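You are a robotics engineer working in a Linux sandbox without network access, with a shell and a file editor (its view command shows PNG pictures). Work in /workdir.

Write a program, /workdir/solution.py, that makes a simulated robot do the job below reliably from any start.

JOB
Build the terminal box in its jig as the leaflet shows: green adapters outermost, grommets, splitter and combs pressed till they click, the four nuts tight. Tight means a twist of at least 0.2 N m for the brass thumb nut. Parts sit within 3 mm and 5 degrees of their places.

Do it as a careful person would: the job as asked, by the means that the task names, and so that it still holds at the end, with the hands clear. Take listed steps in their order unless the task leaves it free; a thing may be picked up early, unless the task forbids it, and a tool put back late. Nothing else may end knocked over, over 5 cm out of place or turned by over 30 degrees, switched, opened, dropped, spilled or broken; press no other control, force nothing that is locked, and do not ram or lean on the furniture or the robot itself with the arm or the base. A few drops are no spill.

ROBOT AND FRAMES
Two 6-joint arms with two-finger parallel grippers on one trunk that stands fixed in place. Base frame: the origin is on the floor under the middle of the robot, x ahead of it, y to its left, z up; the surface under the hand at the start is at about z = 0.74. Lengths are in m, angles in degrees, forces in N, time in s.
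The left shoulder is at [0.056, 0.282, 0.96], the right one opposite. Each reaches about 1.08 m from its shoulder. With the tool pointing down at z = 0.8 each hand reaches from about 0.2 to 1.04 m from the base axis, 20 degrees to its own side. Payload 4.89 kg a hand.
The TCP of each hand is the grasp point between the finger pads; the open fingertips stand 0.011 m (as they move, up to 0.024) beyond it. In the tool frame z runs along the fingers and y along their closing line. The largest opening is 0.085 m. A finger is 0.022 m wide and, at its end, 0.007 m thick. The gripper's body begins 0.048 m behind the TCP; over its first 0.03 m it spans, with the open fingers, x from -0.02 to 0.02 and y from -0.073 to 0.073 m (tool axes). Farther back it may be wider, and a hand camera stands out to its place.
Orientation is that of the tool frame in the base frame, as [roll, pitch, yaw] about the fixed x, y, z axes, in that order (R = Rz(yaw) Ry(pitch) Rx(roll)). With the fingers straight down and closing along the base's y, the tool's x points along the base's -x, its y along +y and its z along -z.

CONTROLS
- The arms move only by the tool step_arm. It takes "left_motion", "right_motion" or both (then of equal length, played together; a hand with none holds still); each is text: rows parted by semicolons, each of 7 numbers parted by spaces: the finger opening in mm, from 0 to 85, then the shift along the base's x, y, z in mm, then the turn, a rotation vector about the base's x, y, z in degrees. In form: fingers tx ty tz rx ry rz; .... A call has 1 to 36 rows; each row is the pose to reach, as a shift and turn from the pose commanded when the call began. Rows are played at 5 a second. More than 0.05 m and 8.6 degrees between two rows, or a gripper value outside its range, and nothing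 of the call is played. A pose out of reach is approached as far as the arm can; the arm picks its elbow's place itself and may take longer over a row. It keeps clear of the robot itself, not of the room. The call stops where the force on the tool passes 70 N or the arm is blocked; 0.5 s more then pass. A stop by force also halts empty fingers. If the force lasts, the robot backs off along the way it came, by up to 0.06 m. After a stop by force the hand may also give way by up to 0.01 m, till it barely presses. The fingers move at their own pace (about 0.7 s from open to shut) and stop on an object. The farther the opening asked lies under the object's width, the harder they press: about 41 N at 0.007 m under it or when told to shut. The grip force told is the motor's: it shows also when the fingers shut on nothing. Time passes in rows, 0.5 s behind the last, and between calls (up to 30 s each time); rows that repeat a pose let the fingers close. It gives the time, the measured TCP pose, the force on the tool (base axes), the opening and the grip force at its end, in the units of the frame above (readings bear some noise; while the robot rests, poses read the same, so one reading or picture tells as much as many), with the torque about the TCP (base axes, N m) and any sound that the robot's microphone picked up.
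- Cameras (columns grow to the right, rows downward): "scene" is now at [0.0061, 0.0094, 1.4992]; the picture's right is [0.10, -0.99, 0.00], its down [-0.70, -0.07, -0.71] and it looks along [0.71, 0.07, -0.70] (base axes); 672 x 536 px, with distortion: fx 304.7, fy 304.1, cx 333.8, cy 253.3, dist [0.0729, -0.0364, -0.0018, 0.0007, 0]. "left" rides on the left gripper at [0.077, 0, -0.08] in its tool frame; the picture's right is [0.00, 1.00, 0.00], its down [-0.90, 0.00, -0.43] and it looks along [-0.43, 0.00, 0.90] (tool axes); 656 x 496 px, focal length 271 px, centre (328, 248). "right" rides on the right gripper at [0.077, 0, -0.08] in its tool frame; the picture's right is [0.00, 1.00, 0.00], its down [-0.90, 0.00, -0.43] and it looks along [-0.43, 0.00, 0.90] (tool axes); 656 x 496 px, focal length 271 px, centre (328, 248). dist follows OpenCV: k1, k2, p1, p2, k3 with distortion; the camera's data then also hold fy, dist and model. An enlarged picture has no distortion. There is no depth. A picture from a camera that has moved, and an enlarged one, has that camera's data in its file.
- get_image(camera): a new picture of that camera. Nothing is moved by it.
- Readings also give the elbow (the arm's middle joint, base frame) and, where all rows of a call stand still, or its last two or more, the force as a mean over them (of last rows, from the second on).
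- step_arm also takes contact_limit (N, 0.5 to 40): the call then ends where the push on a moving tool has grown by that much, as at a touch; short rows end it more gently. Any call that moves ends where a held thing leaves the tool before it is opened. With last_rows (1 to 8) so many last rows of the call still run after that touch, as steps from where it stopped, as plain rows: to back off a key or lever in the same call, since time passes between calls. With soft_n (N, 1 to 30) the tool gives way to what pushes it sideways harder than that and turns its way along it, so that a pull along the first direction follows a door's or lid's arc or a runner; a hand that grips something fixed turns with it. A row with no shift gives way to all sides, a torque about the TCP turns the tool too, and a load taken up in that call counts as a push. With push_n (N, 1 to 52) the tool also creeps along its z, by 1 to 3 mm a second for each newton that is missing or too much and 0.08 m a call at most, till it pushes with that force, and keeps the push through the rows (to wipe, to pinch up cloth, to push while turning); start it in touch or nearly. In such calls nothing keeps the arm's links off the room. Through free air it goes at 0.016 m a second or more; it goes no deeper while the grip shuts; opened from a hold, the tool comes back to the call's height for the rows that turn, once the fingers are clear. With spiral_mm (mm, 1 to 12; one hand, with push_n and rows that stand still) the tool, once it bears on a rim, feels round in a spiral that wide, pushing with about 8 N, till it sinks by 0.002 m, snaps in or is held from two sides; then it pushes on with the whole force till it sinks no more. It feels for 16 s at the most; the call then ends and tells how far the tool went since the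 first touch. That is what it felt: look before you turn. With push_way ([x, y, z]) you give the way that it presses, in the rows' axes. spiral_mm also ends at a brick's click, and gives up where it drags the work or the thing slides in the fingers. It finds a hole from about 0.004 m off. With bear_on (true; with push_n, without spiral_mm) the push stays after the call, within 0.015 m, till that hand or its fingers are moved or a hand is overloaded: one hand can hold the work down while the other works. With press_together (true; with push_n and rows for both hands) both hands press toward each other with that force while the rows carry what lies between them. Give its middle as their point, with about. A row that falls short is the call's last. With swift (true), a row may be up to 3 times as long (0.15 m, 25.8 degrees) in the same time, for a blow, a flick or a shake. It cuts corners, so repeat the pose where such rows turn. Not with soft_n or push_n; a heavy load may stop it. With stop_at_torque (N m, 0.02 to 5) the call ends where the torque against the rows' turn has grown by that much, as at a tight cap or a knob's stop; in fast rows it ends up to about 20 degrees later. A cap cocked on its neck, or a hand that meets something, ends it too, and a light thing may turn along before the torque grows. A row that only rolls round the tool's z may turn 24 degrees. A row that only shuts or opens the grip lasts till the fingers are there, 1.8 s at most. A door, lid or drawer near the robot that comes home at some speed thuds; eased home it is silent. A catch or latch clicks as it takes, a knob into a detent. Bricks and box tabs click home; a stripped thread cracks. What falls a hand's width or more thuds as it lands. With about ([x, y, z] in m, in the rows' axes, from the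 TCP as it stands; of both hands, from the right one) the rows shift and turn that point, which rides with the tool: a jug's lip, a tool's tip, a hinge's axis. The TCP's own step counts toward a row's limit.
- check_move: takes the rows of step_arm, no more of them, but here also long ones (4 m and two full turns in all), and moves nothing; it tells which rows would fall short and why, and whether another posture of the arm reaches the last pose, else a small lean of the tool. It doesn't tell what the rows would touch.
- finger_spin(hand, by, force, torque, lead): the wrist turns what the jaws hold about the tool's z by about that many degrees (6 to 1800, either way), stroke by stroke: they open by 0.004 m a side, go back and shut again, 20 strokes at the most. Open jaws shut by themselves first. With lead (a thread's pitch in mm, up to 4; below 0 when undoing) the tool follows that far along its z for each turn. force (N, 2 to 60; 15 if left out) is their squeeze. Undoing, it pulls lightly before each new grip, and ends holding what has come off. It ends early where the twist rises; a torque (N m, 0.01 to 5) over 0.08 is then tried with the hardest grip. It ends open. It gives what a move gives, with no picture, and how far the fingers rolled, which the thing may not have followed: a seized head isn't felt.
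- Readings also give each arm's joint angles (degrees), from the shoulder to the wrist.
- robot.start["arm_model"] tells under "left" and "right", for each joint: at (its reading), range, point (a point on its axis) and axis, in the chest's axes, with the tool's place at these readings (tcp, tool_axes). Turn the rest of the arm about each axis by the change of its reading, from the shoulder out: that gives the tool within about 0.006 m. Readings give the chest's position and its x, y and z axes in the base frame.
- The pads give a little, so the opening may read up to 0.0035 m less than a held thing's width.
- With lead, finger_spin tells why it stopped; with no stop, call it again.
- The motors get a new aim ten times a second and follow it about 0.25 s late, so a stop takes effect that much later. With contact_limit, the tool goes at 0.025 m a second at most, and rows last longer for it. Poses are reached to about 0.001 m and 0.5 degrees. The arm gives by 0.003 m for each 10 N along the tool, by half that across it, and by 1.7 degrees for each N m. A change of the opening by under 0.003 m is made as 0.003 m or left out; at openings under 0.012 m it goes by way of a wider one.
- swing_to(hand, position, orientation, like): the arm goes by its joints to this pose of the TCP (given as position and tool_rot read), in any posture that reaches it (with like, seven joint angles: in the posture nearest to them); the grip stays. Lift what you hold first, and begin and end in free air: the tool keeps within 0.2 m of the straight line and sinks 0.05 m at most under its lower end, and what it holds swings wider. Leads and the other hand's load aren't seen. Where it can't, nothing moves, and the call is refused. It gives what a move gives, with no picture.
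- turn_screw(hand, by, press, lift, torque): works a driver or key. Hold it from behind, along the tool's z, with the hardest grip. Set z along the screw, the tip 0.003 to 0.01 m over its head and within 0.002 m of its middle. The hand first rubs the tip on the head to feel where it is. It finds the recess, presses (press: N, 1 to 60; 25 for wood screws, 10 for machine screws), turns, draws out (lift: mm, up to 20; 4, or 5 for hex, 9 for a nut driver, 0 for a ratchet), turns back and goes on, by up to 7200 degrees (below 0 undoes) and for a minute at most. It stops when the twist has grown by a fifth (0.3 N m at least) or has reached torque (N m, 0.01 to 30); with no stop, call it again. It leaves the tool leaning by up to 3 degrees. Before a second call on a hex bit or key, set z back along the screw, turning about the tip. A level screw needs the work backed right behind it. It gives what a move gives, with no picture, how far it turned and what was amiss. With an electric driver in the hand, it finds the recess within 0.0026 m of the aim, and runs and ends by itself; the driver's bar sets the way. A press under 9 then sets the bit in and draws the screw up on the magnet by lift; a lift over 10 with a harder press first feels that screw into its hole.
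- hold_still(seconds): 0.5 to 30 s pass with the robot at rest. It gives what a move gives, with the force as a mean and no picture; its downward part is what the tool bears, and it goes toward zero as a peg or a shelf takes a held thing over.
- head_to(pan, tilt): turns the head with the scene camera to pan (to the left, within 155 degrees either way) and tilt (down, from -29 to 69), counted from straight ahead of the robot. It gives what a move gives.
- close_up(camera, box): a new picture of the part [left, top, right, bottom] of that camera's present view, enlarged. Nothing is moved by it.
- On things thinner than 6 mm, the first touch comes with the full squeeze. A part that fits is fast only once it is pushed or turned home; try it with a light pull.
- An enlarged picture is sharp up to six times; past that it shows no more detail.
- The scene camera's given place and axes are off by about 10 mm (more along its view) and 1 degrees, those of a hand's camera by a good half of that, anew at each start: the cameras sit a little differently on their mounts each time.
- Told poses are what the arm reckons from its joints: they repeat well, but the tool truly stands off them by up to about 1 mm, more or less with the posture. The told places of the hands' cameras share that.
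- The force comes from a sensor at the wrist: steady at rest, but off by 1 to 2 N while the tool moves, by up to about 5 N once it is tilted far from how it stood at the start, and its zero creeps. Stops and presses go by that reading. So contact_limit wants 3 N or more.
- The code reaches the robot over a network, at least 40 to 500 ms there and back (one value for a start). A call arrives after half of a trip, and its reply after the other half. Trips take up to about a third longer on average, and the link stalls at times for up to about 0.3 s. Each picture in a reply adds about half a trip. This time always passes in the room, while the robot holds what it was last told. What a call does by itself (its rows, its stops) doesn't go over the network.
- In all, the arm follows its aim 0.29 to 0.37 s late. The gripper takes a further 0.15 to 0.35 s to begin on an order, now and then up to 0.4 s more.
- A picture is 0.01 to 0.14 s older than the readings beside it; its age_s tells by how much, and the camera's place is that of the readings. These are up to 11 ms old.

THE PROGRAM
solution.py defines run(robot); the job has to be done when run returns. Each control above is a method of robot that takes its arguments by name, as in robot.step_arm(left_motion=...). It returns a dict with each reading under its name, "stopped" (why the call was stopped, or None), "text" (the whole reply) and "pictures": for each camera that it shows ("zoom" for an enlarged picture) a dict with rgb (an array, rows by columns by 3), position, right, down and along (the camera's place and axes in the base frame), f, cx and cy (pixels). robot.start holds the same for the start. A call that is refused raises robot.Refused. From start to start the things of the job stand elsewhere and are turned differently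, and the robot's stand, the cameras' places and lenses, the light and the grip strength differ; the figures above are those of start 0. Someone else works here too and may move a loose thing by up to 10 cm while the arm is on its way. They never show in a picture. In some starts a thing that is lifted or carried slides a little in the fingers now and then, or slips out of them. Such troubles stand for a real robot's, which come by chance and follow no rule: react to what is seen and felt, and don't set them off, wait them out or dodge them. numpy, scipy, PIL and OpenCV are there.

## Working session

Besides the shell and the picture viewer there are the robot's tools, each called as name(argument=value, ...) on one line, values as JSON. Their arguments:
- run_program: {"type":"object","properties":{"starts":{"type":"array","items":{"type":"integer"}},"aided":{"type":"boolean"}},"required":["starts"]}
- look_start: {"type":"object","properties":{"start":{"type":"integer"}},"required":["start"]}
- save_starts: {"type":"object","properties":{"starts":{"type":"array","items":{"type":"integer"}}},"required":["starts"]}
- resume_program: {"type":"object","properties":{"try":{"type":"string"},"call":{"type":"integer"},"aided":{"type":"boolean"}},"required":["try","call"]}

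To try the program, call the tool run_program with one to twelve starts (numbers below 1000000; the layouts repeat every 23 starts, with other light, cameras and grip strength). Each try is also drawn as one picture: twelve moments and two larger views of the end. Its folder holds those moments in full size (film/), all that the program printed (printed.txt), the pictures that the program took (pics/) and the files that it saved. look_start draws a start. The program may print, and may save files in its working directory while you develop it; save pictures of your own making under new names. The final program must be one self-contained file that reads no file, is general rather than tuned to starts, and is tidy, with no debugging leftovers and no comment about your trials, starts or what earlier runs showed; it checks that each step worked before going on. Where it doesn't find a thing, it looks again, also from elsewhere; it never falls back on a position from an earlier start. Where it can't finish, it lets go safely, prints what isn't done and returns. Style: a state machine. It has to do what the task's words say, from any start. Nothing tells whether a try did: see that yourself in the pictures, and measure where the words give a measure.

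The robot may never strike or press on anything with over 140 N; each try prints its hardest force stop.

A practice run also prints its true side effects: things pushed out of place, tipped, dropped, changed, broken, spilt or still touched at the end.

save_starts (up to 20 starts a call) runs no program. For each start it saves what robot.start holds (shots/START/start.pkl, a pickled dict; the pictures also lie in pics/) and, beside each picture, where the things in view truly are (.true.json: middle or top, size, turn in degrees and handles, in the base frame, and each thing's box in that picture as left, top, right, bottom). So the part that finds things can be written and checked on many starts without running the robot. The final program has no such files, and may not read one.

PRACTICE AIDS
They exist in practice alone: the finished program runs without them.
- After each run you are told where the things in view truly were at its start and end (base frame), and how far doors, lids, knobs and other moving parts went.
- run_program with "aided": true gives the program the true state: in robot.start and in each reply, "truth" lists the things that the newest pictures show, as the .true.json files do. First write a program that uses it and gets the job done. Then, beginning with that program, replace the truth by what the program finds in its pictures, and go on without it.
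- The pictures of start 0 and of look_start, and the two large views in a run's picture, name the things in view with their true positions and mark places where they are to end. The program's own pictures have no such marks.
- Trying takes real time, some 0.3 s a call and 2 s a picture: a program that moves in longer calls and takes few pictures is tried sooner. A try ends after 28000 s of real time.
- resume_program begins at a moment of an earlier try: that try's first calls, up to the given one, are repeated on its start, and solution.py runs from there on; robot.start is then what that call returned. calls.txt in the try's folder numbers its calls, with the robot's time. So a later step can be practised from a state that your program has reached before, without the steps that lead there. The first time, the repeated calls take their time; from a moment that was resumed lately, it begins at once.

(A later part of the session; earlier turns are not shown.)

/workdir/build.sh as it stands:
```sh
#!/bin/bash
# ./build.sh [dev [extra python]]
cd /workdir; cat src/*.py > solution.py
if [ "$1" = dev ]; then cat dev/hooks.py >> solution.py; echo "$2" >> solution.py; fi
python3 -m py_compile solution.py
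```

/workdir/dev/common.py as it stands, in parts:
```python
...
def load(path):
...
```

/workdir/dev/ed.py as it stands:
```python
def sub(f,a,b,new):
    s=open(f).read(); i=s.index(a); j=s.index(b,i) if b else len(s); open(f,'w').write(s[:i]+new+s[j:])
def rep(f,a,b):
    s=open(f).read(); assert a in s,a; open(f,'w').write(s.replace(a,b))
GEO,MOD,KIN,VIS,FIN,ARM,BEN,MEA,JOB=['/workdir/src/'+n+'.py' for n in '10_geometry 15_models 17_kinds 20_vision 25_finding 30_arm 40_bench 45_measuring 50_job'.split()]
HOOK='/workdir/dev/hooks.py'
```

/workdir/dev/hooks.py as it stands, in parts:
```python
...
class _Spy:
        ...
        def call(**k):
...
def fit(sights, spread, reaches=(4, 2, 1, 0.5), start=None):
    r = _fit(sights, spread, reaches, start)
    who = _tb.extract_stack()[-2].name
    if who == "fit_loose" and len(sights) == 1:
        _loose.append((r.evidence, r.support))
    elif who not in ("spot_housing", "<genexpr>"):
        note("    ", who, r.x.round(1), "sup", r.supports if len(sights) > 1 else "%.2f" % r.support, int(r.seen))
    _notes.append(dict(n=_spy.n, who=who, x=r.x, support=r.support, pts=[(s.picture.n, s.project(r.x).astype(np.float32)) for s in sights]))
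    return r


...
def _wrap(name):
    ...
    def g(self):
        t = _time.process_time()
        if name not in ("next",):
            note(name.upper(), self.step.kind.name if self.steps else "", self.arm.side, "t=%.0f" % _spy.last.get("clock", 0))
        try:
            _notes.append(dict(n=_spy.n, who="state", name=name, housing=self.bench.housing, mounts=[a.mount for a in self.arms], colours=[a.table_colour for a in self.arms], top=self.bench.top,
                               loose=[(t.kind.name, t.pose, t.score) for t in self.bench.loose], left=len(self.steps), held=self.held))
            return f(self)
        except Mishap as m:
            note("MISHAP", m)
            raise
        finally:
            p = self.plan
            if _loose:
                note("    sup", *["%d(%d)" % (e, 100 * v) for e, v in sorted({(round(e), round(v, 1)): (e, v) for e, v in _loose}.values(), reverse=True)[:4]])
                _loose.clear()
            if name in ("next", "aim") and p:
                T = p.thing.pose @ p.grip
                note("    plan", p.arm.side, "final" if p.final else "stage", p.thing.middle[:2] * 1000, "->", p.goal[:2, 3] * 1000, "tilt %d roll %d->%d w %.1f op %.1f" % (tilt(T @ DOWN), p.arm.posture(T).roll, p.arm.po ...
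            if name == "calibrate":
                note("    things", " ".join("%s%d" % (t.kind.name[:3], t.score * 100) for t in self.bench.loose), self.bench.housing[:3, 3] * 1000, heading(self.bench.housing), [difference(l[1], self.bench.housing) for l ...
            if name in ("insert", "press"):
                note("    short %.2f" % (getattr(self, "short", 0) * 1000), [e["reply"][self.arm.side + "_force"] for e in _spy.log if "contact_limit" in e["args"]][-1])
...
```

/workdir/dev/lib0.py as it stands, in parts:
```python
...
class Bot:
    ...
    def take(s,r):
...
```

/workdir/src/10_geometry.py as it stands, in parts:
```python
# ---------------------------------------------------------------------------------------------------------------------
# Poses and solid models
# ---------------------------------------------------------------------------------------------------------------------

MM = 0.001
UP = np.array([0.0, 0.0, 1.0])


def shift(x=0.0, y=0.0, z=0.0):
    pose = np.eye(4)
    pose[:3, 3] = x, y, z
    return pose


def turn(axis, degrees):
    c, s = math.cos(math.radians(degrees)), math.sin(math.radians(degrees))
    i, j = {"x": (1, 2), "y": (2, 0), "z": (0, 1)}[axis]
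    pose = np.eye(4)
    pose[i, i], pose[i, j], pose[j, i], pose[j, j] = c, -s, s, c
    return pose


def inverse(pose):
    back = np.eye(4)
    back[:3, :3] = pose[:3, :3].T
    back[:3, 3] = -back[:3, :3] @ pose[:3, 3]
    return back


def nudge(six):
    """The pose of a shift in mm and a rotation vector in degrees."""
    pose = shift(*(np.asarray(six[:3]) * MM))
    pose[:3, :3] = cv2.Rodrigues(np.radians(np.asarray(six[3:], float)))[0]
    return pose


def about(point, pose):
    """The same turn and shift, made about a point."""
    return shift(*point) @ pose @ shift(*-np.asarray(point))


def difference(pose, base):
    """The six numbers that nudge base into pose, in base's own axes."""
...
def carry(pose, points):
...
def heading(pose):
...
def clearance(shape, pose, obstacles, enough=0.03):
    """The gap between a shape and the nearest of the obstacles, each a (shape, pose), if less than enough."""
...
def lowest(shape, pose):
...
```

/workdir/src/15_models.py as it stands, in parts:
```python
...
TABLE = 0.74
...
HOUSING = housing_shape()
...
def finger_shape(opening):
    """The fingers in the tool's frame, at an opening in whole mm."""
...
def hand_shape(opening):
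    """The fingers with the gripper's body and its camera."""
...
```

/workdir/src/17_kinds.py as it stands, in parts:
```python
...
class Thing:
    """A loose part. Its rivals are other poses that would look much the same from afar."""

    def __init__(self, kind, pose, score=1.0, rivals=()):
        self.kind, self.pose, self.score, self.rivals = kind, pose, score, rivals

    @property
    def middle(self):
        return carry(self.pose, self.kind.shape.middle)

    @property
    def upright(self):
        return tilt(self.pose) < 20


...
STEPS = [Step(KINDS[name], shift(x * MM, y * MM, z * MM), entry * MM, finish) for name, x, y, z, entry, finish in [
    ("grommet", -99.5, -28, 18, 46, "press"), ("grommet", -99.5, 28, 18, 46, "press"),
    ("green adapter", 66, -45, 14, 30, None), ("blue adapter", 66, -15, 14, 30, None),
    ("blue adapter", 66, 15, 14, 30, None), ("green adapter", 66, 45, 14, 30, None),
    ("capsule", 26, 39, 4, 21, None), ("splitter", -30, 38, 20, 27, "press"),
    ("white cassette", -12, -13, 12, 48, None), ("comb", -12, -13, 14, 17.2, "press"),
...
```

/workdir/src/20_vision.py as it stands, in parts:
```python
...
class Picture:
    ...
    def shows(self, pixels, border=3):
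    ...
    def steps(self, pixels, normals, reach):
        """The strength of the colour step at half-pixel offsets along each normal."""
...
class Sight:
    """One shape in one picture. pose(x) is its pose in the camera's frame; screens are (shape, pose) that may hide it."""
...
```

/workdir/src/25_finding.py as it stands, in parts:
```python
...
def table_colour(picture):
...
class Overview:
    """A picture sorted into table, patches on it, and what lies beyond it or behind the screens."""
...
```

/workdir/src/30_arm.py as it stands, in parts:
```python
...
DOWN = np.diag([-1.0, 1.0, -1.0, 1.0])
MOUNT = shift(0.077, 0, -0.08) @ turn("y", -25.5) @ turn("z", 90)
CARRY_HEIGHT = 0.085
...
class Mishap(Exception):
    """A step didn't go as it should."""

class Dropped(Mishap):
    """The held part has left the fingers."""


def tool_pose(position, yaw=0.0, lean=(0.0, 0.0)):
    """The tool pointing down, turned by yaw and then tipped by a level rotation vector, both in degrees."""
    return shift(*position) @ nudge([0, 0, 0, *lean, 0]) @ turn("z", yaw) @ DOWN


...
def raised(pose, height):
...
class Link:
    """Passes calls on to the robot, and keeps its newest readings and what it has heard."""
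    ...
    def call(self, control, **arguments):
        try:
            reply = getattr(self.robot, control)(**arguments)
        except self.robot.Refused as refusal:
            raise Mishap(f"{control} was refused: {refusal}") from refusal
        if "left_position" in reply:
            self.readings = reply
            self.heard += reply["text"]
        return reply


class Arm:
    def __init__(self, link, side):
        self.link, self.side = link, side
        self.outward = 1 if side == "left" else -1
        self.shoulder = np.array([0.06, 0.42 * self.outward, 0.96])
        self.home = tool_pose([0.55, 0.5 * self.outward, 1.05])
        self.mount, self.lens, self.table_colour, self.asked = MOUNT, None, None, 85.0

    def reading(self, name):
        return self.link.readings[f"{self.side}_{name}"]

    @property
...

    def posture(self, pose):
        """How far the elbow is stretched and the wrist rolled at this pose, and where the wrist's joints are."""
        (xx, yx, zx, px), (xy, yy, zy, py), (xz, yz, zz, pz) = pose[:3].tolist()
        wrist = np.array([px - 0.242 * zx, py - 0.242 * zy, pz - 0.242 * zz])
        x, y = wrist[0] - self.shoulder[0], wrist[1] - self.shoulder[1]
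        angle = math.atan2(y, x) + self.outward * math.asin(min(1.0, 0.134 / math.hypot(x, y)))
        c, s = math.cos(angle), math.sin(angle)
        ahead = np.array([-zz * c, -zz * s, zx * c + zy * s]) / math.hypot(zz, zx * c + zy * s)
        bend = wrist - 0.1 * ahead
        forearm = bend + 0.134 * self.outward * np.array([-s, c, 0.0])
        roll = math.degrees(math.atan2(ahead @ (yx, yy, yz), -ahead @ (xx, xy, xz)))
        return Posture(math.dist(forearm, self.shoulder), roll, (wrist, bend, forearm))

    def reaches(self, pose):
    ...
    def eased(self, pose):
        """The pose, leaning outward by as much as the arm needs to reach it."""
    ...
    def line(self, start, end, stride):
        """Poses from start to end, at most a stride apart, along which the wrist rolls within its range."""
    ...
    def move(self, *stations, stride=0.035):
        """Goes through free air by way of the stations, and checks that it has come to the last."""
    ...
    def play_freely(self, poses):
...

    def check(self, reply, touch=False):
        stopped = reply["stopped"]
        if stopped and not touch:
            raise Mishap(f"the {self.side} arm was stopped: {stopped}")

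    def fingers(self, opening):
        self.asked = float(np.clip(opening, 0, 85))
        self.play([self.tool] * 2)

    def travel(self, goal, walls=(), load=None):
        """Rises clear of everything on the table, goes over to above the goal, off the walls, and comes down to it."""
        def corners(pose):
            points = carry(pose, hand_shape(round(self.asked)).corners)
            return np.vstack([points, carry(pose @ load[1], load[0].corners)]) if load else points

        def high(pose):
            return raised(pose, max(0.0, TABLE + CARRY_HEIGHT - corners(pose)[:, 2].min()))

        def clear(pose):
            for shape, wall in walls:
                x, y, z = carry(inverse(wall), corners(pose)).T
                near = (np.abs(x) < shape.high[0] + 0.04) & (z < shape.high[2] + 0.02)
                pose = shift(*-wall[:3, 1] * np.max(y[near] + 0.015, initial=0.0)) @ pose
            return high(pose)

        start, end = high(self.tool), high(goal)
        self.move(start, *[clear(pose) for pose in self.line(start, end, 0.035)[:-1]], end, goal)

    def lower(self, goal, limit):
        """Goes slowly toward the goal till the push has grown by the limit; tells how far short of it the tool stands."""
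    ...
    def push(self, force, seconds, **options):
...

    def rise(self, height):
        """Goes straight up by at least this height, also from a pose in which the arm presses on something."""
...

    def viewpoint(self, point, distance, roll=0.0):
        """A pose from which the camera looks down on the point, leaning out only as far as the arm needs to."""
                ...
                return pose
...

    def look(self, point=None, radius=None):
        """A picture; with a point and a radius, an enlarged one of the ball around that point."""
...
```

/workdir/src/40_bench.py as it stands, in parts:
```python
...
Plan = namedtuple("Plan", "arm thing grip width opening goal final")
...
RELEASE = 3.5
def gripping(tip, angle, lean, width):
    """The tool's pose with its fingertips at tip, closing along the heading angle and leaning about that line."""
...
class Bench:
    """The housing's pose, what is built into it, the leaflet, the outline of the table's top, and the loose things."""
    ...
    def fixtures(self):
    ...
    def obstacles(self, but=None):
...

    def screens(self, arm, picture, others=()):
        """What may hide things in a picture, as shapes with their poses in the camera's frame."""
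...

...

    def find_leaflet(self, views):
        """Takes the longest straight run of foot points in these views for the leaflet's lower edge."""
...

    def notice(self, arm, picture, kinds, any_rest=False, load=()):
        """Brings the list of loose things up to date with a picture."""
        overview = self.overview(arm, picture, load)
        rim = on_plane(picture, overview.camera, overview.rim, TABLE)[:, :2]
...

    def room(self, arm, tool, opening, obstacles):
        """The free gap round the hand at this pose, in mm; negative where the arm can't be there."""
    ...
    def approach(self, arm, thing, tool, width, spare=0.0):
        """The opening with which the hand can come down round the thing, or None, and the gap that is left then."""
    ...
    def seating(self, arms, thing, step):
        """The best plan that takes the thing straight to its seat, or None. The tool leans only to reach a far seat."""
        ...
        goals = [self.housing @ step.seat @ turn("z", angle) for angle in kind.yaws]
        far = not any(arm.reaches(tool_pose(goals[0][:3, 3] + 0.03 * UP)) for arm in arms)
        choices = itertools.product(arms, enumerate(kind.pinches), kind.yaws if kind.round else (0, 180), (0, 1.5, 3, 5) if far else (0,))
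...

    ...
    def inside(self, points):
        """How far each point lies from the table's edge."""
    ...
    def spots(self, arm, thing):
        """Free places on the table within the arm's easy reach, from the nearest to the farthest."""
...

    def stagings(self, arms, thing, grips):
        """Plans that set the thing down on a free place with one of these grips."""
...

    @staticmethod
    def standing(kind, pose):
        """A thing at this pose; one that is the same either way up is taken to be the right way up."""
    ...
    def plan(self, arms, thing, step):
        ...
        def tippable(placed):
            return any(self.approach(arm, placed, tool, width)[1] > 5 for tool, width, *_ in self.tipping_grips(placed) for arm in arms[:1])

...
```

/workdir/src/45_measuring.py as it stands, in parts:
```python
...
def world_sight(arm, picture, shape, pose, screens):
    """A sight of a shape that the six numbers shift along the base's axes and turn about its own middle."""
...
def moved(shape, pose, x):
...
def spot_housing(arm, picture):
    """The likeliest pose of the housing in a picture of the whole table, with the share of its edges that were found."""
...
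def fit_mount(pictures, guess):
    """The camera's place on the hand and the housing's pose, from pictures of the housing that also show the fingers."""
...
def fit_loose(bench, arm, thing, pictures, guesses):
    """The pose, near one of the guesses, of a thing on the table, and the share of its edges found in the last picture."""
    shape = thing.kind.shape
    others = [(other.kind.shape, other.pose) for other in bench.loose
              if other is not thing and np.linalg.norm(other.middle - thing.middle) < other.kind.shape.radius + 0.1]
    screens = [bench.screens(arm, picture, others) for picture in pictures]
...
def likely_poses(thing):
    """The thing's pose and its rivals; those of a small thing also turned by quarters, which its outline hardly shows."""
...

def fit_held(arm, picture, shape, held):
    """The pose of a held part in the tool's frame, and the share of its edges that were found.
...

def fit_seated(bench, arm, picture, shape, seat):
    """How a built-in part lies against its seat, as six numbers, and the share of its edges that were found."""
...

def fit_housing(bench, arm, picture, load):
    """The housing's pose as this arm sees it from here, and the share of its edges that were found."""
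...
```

View /workdir/v/a.png

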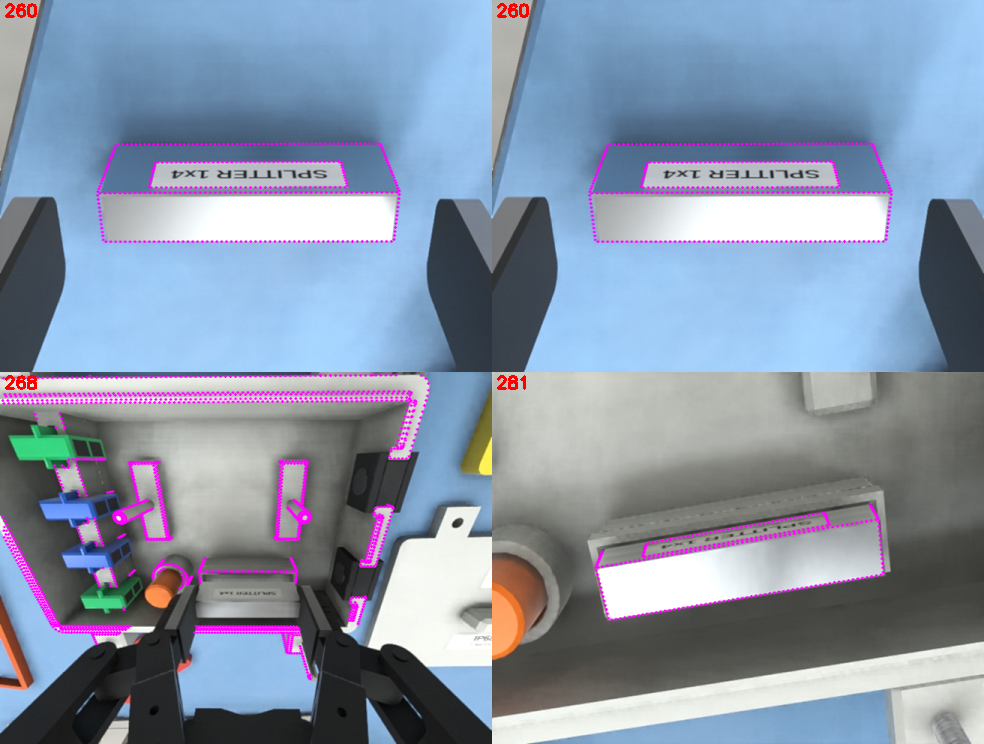

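```bash
cd /workdir && cp -r src src_011 && python3 - <<'E'
exec(open('dev/ed.py').read())
# ---- arm
sub(ARM,'class Dropped(Mishap):','def tool_pose','')
rep(ARM,'''            self.heard += reply["text"]''','''            self.heard += str(reply.get("heard", ""))''')
rep(ARM,'''class Arm:
    def __init__''','''class Arm:
    """An arm with its hand and camera. Its load is the thing that it holds, with its pose in the tool's frame."""

    def __init__''')
rep(ARM,'''self.mount, self.lens, self.table_colour, self.asked = MOUNT, None, None, 85.0''','''self.mount, self.lens, self.table_colour, self.asked, self.load = MOUNT, None, None, 85.0, None''')
rep(ARM,'''    def posture(self, pose):''','''    @property
    def empty(self):
        return self.opening < self.asked + 2.5

    def posture(self, pose):''')
sub(ARM,'    def check(self, reply, touch=False):','    def fingers','''    def check(self, reply, touch=False):
        if self.load and self.empty:
            raise Mishap(f"the {self.load.kind.name} has slipped out of the fingers")
        if reply["stopped"] and not touch:
            raise Mishap(f"the {self.side} arm was stopped: {reply['stopped']}")

''')
sub(ARM,'    def travel(self','        def clear(pose)','''    def release(self, opening):
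        self.load = None
        self.fingers(opening)

    def corners(self, pose):
        """The corners of the hand and of its load, with the tool at this pose."""
        points = carry(pose, hand_shape(round(self.asked)).corners)
        return np.vstack([points, carry(pose @ self.load.pose, self.load.kind.shape.corners)]) if self.load else points

    def shortfall(self, pose):
        """By how much the hand or its load hangs too low to pass over everything on the table."""
        return max(0.0, TABLE + CARRY_HEIGHT - self.corners(pose)[:, 2].min())

    def travel(self, goal, walls=()):
        """Rises clear of everything on the table, goes over to above the goal, off the walls, and comes down to it."""
        def high(pose):
            return raised(pose, self.shortfall(pose))

''')
rep(ARM,'carry(inverse(wall), corners(pose))','carry(inverse(wall), self.corners(pose))')
sub(ARM,'    def rise(self, height):','    def viewpoint','''    def rise(self, height=None):
        """Goes straight up, by this height or else till it is clear, also from a pose in which it presses on something."""
        height = (height or self.shortfall(self.tool)) + 0.0005 * max(0.0, self.reading("force")[2])
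        self.play_freely([self.eased(pose) for pose in self.line(self.tool, raised(self.tool, height), 0.008)])

''')
# ---- bench
sub(BEN,'    def screens(self','    def find_leaflet','''    def screens(self, arm, picture, things=()):
        """What may hide things in a picture, as shapes with their poses in the camera's frame."""
        back = inverse(picture.tool @ arm.mount)
        hand = [(finger_shape(round(picture.opening)), inverse(arm.mount))]
        if arm.load:
            hand.append((arm.load.kind.shape, inverse(arm.mount) @ arm.load.pose))
        return hand + [(shape, back @ pose) for shape, pose in self.fixtures() + [(one.kind.shape, one.pose) for one in things]]

    def overview(self, arm, picture, things=()):
        return Overview(picture, picture.tool @ arm.mount, arm.table_colour, self.screens(arm, picture, things))

''')
rep(BEN,'''any_rest=False, load=()):
        """Brings the list of loose things up to date with a picture."""
        overview = self.overview(arm, picture, load)''','''any_rest=False, masked=()):
        """Brings the list of loose things up to date with a picture, in which the masked things are left out."""
        overview = self.overview(arm, picture, masked)''')
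sub(BEN,'    def stagings(self','    @staticmethod','''    def picks(self, arms, thing, grips):
        """Plans for the first few of these grips that an arm can take. Their goals lie at the origin."""
        shape = thing.kind.shape
        for (tool, width, spare, held, quarter), arm in itertools.product(grips, arms):
            opening = self.approach(arm, thing, tool, width, spare)[0]
            if opening:
                lying = quarter @ held
                lying = shift(*-carry(lying, shape.middle)[:2], TABLE - lowest(shape, lying)) @ lying
                yield Plan(arm, Thing(thing.kind, held), inverse(held) @ tool, width, opening, lying, False)

    def stagings(self, picks, thing, spots):
        """Plans that set the thing down on these spots."""
        shape, others = thing.kind.shape, self.obstacles(thing)
        for spot, yaw in itertools.product(spots, (0, 30, -30, 60, -60, 90, -90, 180)):
            for pick in picks:
                goal = shift(*spot) @ turn("z", yaw) @ pick.goal
                if (pick.arm.reaches(goal @ pick.grip) and clearance(shape, goal, others) > 0.02
                        and self.inside(carry(goal, shape.corners[::4])).min() > 0.025
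                        and self.room(pick.arm, goal @ pick.grip, pick.opening, others) > 4):
                    yield pick._replace(goal=goal)
                    break

    def staging(self, arms, thing, grips, is_better):
        """The first plan with one of these grips that leaves the thing better placed, or None."""
        picks = list(itertools.islice(self.picks(arms, thing, grips), 8))
        for taker in sorted(arms, key=lambda arm: np.linalg.norm(arm.shoulder - self.housing[:3, 3])) if picks else ():
            for plan in itertools.islice(self.stagings(picks, thing, self.spots(taker, thing)), 200):
                if is_better(self.standing(thing.kind, plan.goal)):
                    return plan
        return None

''')
rep(BEN,'"""Plans for the first few of these grips that an arm can take.','"""Plans for those of the grips that an arm can take.')
rep(BEN,'for arm in arms[:1])','for arm in arms)')
# ---- measuring
rep(MEA,'''    others = [(other.kind.shape, other.pose) for other in bench.loose
              if other is not thing and np.linalg.norm(other.middle - thing.middle) < other.kind.shape.radius + 0.1]''','''    others = [other for other in bench.loose
              if other is not thing and np.linalg.norm(other.middle - thing.middle) < other.kind.shape.radius + 0.1]''')
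sub(MEA,'def fit_held(','def fit_seated','''def fit_held(arm, picture):
    """The pose of the arm's load in the tool's frame, and the share of its edges that were found.

    One picture tells little of depth, so the part is taken to be as deep as it was gripped unless it has clearly slid.
    """
    held, screens = arm.load.pose, [(finger_shape(round(picture.opening)), inverse(arm.mount))]
    sight = Sight(picture, arm.load.kind.shape, lambda x: inverse(arm.mount) @ nudge(x) @ held, screens)
    firm = fit([sight], [0.7, 0.4, 0.1, 0.5, 0.3, 0.5], (1.5, 1, 0.5))
    loose = fit([sight], [3, 0.5, 3, 1.5, 6, 1.5], (4, 2, 1, 0.5))
    found = loose if abs(firm.x[0]) > 1.0 or loose.support > firm.support + 0.12 else firm
    return nudge(found.x) @ held, found.support


''')
sub(MEA,'def fit_housing(',None,'''def fit_housing(bench, arm, picture):
    """The housing's pose as this arm sees it from here; where too little of it shows, the pose as it was known."""
    screens = [screen for screen in bench.screens(arm, picture) if screen[0] is not HOUSING]
    found = fit([world_sight(arm, picture, HOUSING, bench.housing, screens)], [0.7, 0.7, 0.5, 0, 0, 0.1], (1.5, 1, 0.5))
    return moved(HOUSING, bench.housing, found.x) if found.support > 0.3 and found.seen > 300 else bench.housing
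''')
open(JOB,'w').write('''

# ---------------------------------------------------------------------------------------------------------------------
# The job, as a state machine
# ---------------------------------------------------------------------------------------------------------------------

State = enum.Enum("State", "SURVEY CALIBRATE NEXT SEARCH AIM PICK STAGE INSERT PRESS THREAD CHECK TIGHTEN RECOVER LEAVE END")
SURE = 0.35
TORQUE = 0.3
MOST_TRIES = 24
SLACK = {None: 0.0015, "press": 0.0026, "thread": 0.0075}
SURVEY_VIEWS = [("left", 0.79, 0.45), ("right", 0.79, -0.1), ("left", 0.79, 0.15), ("right", 0.75, -0.3), ("left", 0.72, 0.65)]


class Job:
    """Each state is a method that does one thing, checks it, and names the next state."""

    def __init__(self, robot):
        self.link, self.bench = Link(robot), Bench()
        self.left, self.right = self.arms = [Arm(self.link, side) for side in ("left", "right")]
        self.arm, self.housings, self.surveyed = self.left, {}, []
        self.steps, self.slack = list(STEPS), [step for step in STEPS if step.finish == "thread"]
        self.plan = self.thing = self.overhead = self.seat = self.short = self.lost_at = None
        self.tries = 0

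    @property
    def step(self):
        return self.steps[0]

    @property
    def kinds(self):
        return list(dict.fromkeys(step.kind for step in self.steps))

    def run(self):
        state = State.SURVEY
        while state is not State.END:
            if state in (State.SEARCH, State.AIM, State.RECOVER):
                self.tries += 1
                state = state if self.tries <= MOST_TRIES else State.LEAVE
            try:
                state = getattr(self, state.name.lower())()
            except Mishap as mishap:
                print(f"{state.name}: {mishap}")
                state = State.END if state is State.LEAVE else State.RECOVER

    def use(self, arm):
        """Sends the other arm out of the way."""
        if arm is not self.arm:
            self.go(self.arm.home)
        self.arm, self.bench.housing = arm, self.housings.get(arm, self.bench.housing)
        return arm

    def preferred(self):
        return sorted(self.arms, key=lambda arm: arm is not self.arm)

    def go(self, goal, opening=None):
        if goal is None:
            raise Mishap(f"the {self.arm.side} arm can't reach there")
        self.arm.asked = opening or self.arm.asked
        self.arm.travel(goal, self.bench.leaflet)

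    def survey(self):
        best = (0.0, None)
        for number, (side, x, y) in enumerate(SURVEY_VIEWS):
            arm = self.use(getattr(self, side))
            self.go(tool_pose([x, y, 1.16]))
            picture = arm.look()
            arm.table_colour = table_colour(picture)
            self.surveyed.append((arm, picture))
            best = max(best, spot_housing(arm, picture), key=lambda one: one[0])
            if number and best[0] > 0.3:
                self.bench.housing = best[1]
                return State.CALIBRATE
        print("The housing wasn't found.")
        return State.LEAVE

    def calibrate(self):
        for arm in (self.right, self.left):
            self.use(arm)
            pictures = []
            for roll in (0, 95, -95):
                self.go(arm.viewpoint(self.bench.housing[:3, 3], 0.25, roll))
                pictures.append(arm.look())
            arm.mount, self.bench.housing, support = fit_mount(pictures, self.bench.housing)
            self.housings[arm] = self.bench.housing
            self.surveyed += [(arm, picture) for picture in pictures]
        self.bench.find_leaflet(self.surveyed)
        for arm, picture in self.surveyed:
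            self.bench.notice(arm, picture, self.kinds)
        return State.NEXT

    def next(self):
        if not self.steps:
            return State.TIGHTEN if self.slack else State.LEAVE
        things = [thing for thing in self.bench.loose if thing.kind is self.step.kind]
        for thing in sorted(things, key=lambda one: (not one.upright, one.score < 0.6, np.linalg.norm(one.middle - self.arm.tool[:3, 3]))):
            self.plan = self.bench.plan(self.arms, thing, self.step)
            if self.plan:
                return State.AIM
        return State.SEARCH

    def search(self):
        """Looks over the table, first where a part was lost, till all parts of the kind that is needed have shown."""
        kind, bench = self.step.kind, self.bench
        views = [(getattr(self, side), tool_pose([x, y, 1.1])) for side, x, y in SURVEY_VIEWS]
        if self.lost_at is not None:
            views = [(self.arm, self.arm.viewpoint(self.lost_at, 0.28, roll)) for roll in (0, 120)] + views
        self.lost_at = None
        for arm, view in views:
            self.use(arm)
            self.go(view, 85)
            picture = arm.look()
            bench.notice(arm, picture, self.kinds, any_rest=True)
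            bench.notice(arm, picture, [kind], any_rest=True, masked=bench.loose)
            if sum(thing.kind is kind for thing in bench.loose) >= sum(step.kind is kind for step in self.steps):
                break
        return State.NEXT

    def aim(self):
        """Looks at the thing from above, measures it, and plans again from what that shows."""
        arm, kind, expected = self.use(self.plan.arm), self.step.kind, self.plan.thing.middle
        self.go(arm.viewpoint(expected, 0.17 + 0.6 * kind.shape.radius, arm.posture(self.plan.thing.pose @ self.plan.grip).roll), 85)
        self.bench.notice(arm, arm.look(), self.kinds, any_rest=True)
        things = [thing for thing in self.bench.loose if thing.kind is kind and np.linalg.norm(thing.middle - expected) < 0.03]
        if not things:
            return State.NEXT
        self.thing = thing = min(things, key=lambda one: np.linalg.norm(one.middle - expected))
        self.overhead = arm.look(thing.middle, kind.shape.radius + 0.008)
        pose, support = fit_loose(self.bench, arm, thing, [self.overhead], likely_poses(thing))
        if support < SURE:
            thing.score = 0.5
            return State.NEXT
        thing.pose = self.bench.standing(kind, pose).pose
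        self.plan = self.bench.plan(self.preferred(), thing, self.step)
        if not self.plan:
            return State.NEXT
        return State.PICK if self.plan.arm is arm else State.AIM

    def pick(self):
        plan, arm, thing, shape = self.plan, self.arm, self.thing, self.step.kind.shape
        grasp = plan.thing.pose @ plan.grip
        above = max(0.012, carry(thing.pose, shape.corners)[:, 2].max() + 0.006 - lowest(hand_shape(round(plan.opening)), grasp))
        self.go(raised(grasp, above), plan.opening)
        near = arm.look(thing.middle, shape.radius + 0.008)
        pose, support = fit_loose(self.bench, arm, thing, [self.overhead, near], [thing.pose])
        if support < SURE:
            raise Mishap(f"the {thing.kind.name} isn't where it was")
        grasp = pose @ inverse(thing.pose) @ grasp
        thing.pose = pose
        arm.move(raised(grasp, above))
        if arm.lower(raised(grasp, 0.0005), 6) > 0.002:
            raise Mishap(f"the fingers met something on their way to the {thing.kind.name}")
        arm.move(grasp)
        arm.fingers(plan.width - 8)
        if not plan.width - 3 < arm.opening < plan.width + 2:
            arm.release(plan.opening)
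            raise Mishap(f"the {thing.kind.name} isn't between the fingers")
        error = difference(arm.tool, grasp)
        arm.load = Thing(thing.kind, nudge(-error * [1, 0, 1, 0, 1, 0]) @ inverse(plan.grip))
        self.bench.loose.remove(thing)
        arm.rise(0.015)
        return State.INSERT if plan.final else State.STAGE

    def stage(self):
        """Sets the part down on the table, feeling for the table's top."""
        plan, arm = self.plan, self.arm
        down = plan.goal @ inverse(arm.load.pose)
        self.go(raised(down, 0.02))
        arm.lower(raised(down, -0.001), 4)
        arm.release(plan.opening)
        self.bench.loose.append(self.bench.standing(self.step.kind, plan.goal))
        arm.rise()
        return State.NEXT

    def insert(self):
        """Measures the held part against the housing, and lowers it into its seat."""
        plan, arm, step, shape = self.plan, self.arm, self.step, self.step.kind.shape
        depth, slack = step.entry - step.seat[2, 3], SLACK[step.finish]
        self.go(raised(plan.goal, depth + 0.012) @ inverse(arm.load.pose))
        self.seat = fit_housing(self.bench, arm, arm.look()) @ inverse(self.bench.housing) @ plan.goal
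        arm.load.pose, support = fit_held(arm, arm.look(carry(arm.tool, arm.load.middle), shape.radius + 0.005))
        if support < SURE:
            raise Mishap(f"the {step.kind.name} has shifted in the fingers")
        seated = self.seat @ inverse(arm.load.pose)
        arm.move(raised(seated, depth + 0.004))
        self.link.heard = ""
        self.short = arm.lower(seated, 8)
        if self.short > slack:
            arm.push(12, 3, **(dict(spiral_mm=2.5) if self.short > depth - 0.003 else {}))
            self.short = arm.tool[2, 3] - seated[2, 3]
        if self.short > slack:
            raise Mishap(f"the {step.kind.name} doesn't go in")
        arm.release(plan.width + RELEASE)
        return {None: State.CHECK, "press": State.PRESS, "thread": State.THREAD}[step.finish]

    def press(self):
        """Presses on the part with the shut fingers, harder and harder till it clicks."""
        arm, shape = self.arm, self.step.kind.shape
        top = gripping(carry(self.seat, [0, 0, shape.high[2]]), heading(arm.tool @ DOWN) + 90, 0, 0)
        arm.rise(shape.high[2] + 0.005)
        arm.fingers(0)
        arm.move(raised(top, self.short + 0.004))
        self.short = arm.lower(top, 5)
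        for force in (20, 35, 52) if self.short < 0.005 else ():
            arm.push(force, 2)
            if "snap" in self.link.heard:
                break
        return State.CHECK

    def spin(self, by, **options):
        reply = self.link.call("finger_spin", hand=self.arm.side, by=by, force=20, lead=1, **options)
        self.arm.asked = self.arm.opening
        return reply["fingers rolled"], reply["stopped"]

    def thread(self):
        """Runs the nut down, but not onto the cover: a single tight nut would lever its far side off the studs."""
        self.arm.fingers(self.plan.opening)
        self.arm.move(raised(self.seat @ self.plan.grip, 0.004), stride=0.01)
        left = 1440
        while left > 60:
            rolled, stopped = self.spin(left)
            left -= rolled
            if stopped or not rolled:
                break
        return State.CHECK

    def check(self):
        arm, shape = self.arm, self.step.kind.shape
        arm.rise()
        self.go(arm.viewpoint(carry(self.seat, shape.middle), 0.17 + 0.6 * shape.radius, arm.posture(arm.tool).roll), 85)
        off, support = fit_seated(self.bench, arm, arm.look(carry(self.seat, shape.middle), shape.radius + 0.008), shape, self.seat)
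        if self.step.finish != "thread":
            self.bench.built.append((shape, self.step.seat))
        self.steps.pop(0)
        self.tries = 0
        return State.NEXT

    def tighten(self):
        """Tightens the next nut. As that shifts the cover, a nut that has turned far is tried again after the others."""
        step = self.slack[0]
        nut = Thing(step.kind, self.bench.housing @ step.seat)
        plan = self.bench.seating(self.preferred(), nut, step)
        if not plan:
            raise Mishap("a nut is out of reach")
        arm = self.use(plan.arm)
        grasp = raised(self.bench.housing @ step.seat @ plan.grip, 0.001)
        self.go(raised(grasp, 0.02), plan.opening)
        if arm.lower(grasp, 6) > 0.002:
            raise Mishap("the fingers met something on their way to a nut")
        rolled, stopped = self.spin(900, torque=TORQUE)
        arm.rise()
        self.tries += 1
        if stopped:
            self.slack = self.slack[1:] + [step] * (rolled > 60 or "torque asked" not in stopped)
        return State.NEXT if self.tries < MOST_TRIES else State.LEAVE

    def recover(self):
        """Frees the hand. A part that is still held is put back to be taken afresh; one that is lost is looked for."""
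        arm = self.arm
        if arm.load:
            arm.fingers(arm.asked)
            if arm.empty:
                self.lost_at, arm.load = np.r_[arm.tool[:2, 3], TABLE], None
        arm.rise()
        if arm.load:
            self.plan = self.plan._replace(goal=self.plan.thing.pose, final=False)
            return State.STAGE
        if len(self.housings) < len(self.arms):
            return State.SURVEY
        return State.NEXT if self.lost_at is None else State.SEARCH

    def leave(self):
        arm = self.arm
        for step in self.steps:
            print(f"Not done: the {step.kind.name} isn't built in.")
        if self.slack:
            print(f"Not done: {len(self.slack)} of the nuts may not be tight.")
        if arm.load:
            arm.lower(raised(arm.tool, max(TABLE - arm.corners(arm.tool)[:, 2].min(), -0.07)), 4)
            arm.release(arm.opening + 8)
        arm.rise()
        self.go(arm.home)
        return State.END


def run(robot):
    Job(robot).run()
''')
rep(HOOK,'held=self.held','held=self.arm.load and self.arm.load.pose')
rep(HOOK,'''"sup", r.supports if len(sights) > 1 else "%.2f" % r.support, int(r.seen))''','''"ev %d" % r.evidence, "sup", r.supports if len(sights) > 1 else "%.2f" % r.support, int(r.seen))''')
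E
grep -n "ALLKINDS" -A3 dev/hooks.py; ./build.sh dev "STEPS[15:] = []" && for i in 0 1 2 3 4 5 6 7 8 9 10 11; do echo $i; done | timeout 560 xargs -P2 -n6 python3 -u dev/t_plan.py
```

```text
99:if 'ALLKINDS':
100-    _all = list(STEPS)
101-    Job.kinds = property(lambda self: list(dict.fromkeys(s.kind for s in _all if s.kind.name not in {t.kind.name for t in STEPS} - {t.kind.name for t in self.steps})))
102-
0 20 0.4s gro:l44/0,L gro:l45/26,L gre:R spl:l44/0,L lid:l10/27,L gas:R ['comb']
6 20 0.4s gro:l0/2,l44/0,L gro:l45/0,L blu:R blu:r20/21,L spl:r45/0,L lid:l9/28,L gas:R nut:r0/9,L ['comb']
7 19 0.3s gro:l44/0,L gro:l45/2,L blu:r0/11,L gre:l20/12,L spl:r44/0,L gas:R cov:l10/4,L []
1 20 0.4s gro:l0/0,l45/0,L gro:r45/0,L blu:R blu:R gre:r10/32,L spl:l45/0,L lid:l20/30,L ['comb']
2 20 0.2s gro:l45/0,L gro:l45/0,L blu:R gre:r0/23,L spl:r45/0,L lid:l10/25,L gas:R ['comb']
3 24 0.4s gro:l44/0,L gro:l0/10,l44/0,L gre:r29/21,L spl:l0/0,r45/0,L lid:l40/23,L gas:R ['comb', 'splitter', 'comb', 'comb', 'comb']
8 20 1.1s gro:l45/0,L gro:l45/10,L gre:l10/18,L blu:r0/23,L gre:l9/20,L spl:l44/0,L lid:l30/18,L gas:r20/24,L nut:l20/14,L ['green adapter']
9 20 0.4s gro:l44/0,L gro:l45/7,L blu:l10/10,L gre:r0/12,L spl:l45/0,L lid:l19/17,L gas:R ['comb']
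4 18 0.4s gro:l0/0,l45/0,L gro:l0/0,r45/0,L gre:R gre:R spl:r20/18,r45/0,L lid:l29/15,L gas:NONE0 []
10 19 0.3s gro:l44/0,L gro:l0/10,l45/0,L gre:r0/9,L spl:l45/0,L lid:l20/20,L gas:R []
5 18 0.3s gro:l44/0,L gro:l0/0,l45/0,L blu:R gre:NONE0 spl:l44/0,L gas:R []
11 19 0.3s gro:l45/2,L gro:l44/14,L gre:r0/17,r0/12,L spl:l44/0,L lid:l29/24,L gas:r0/12,L []
```

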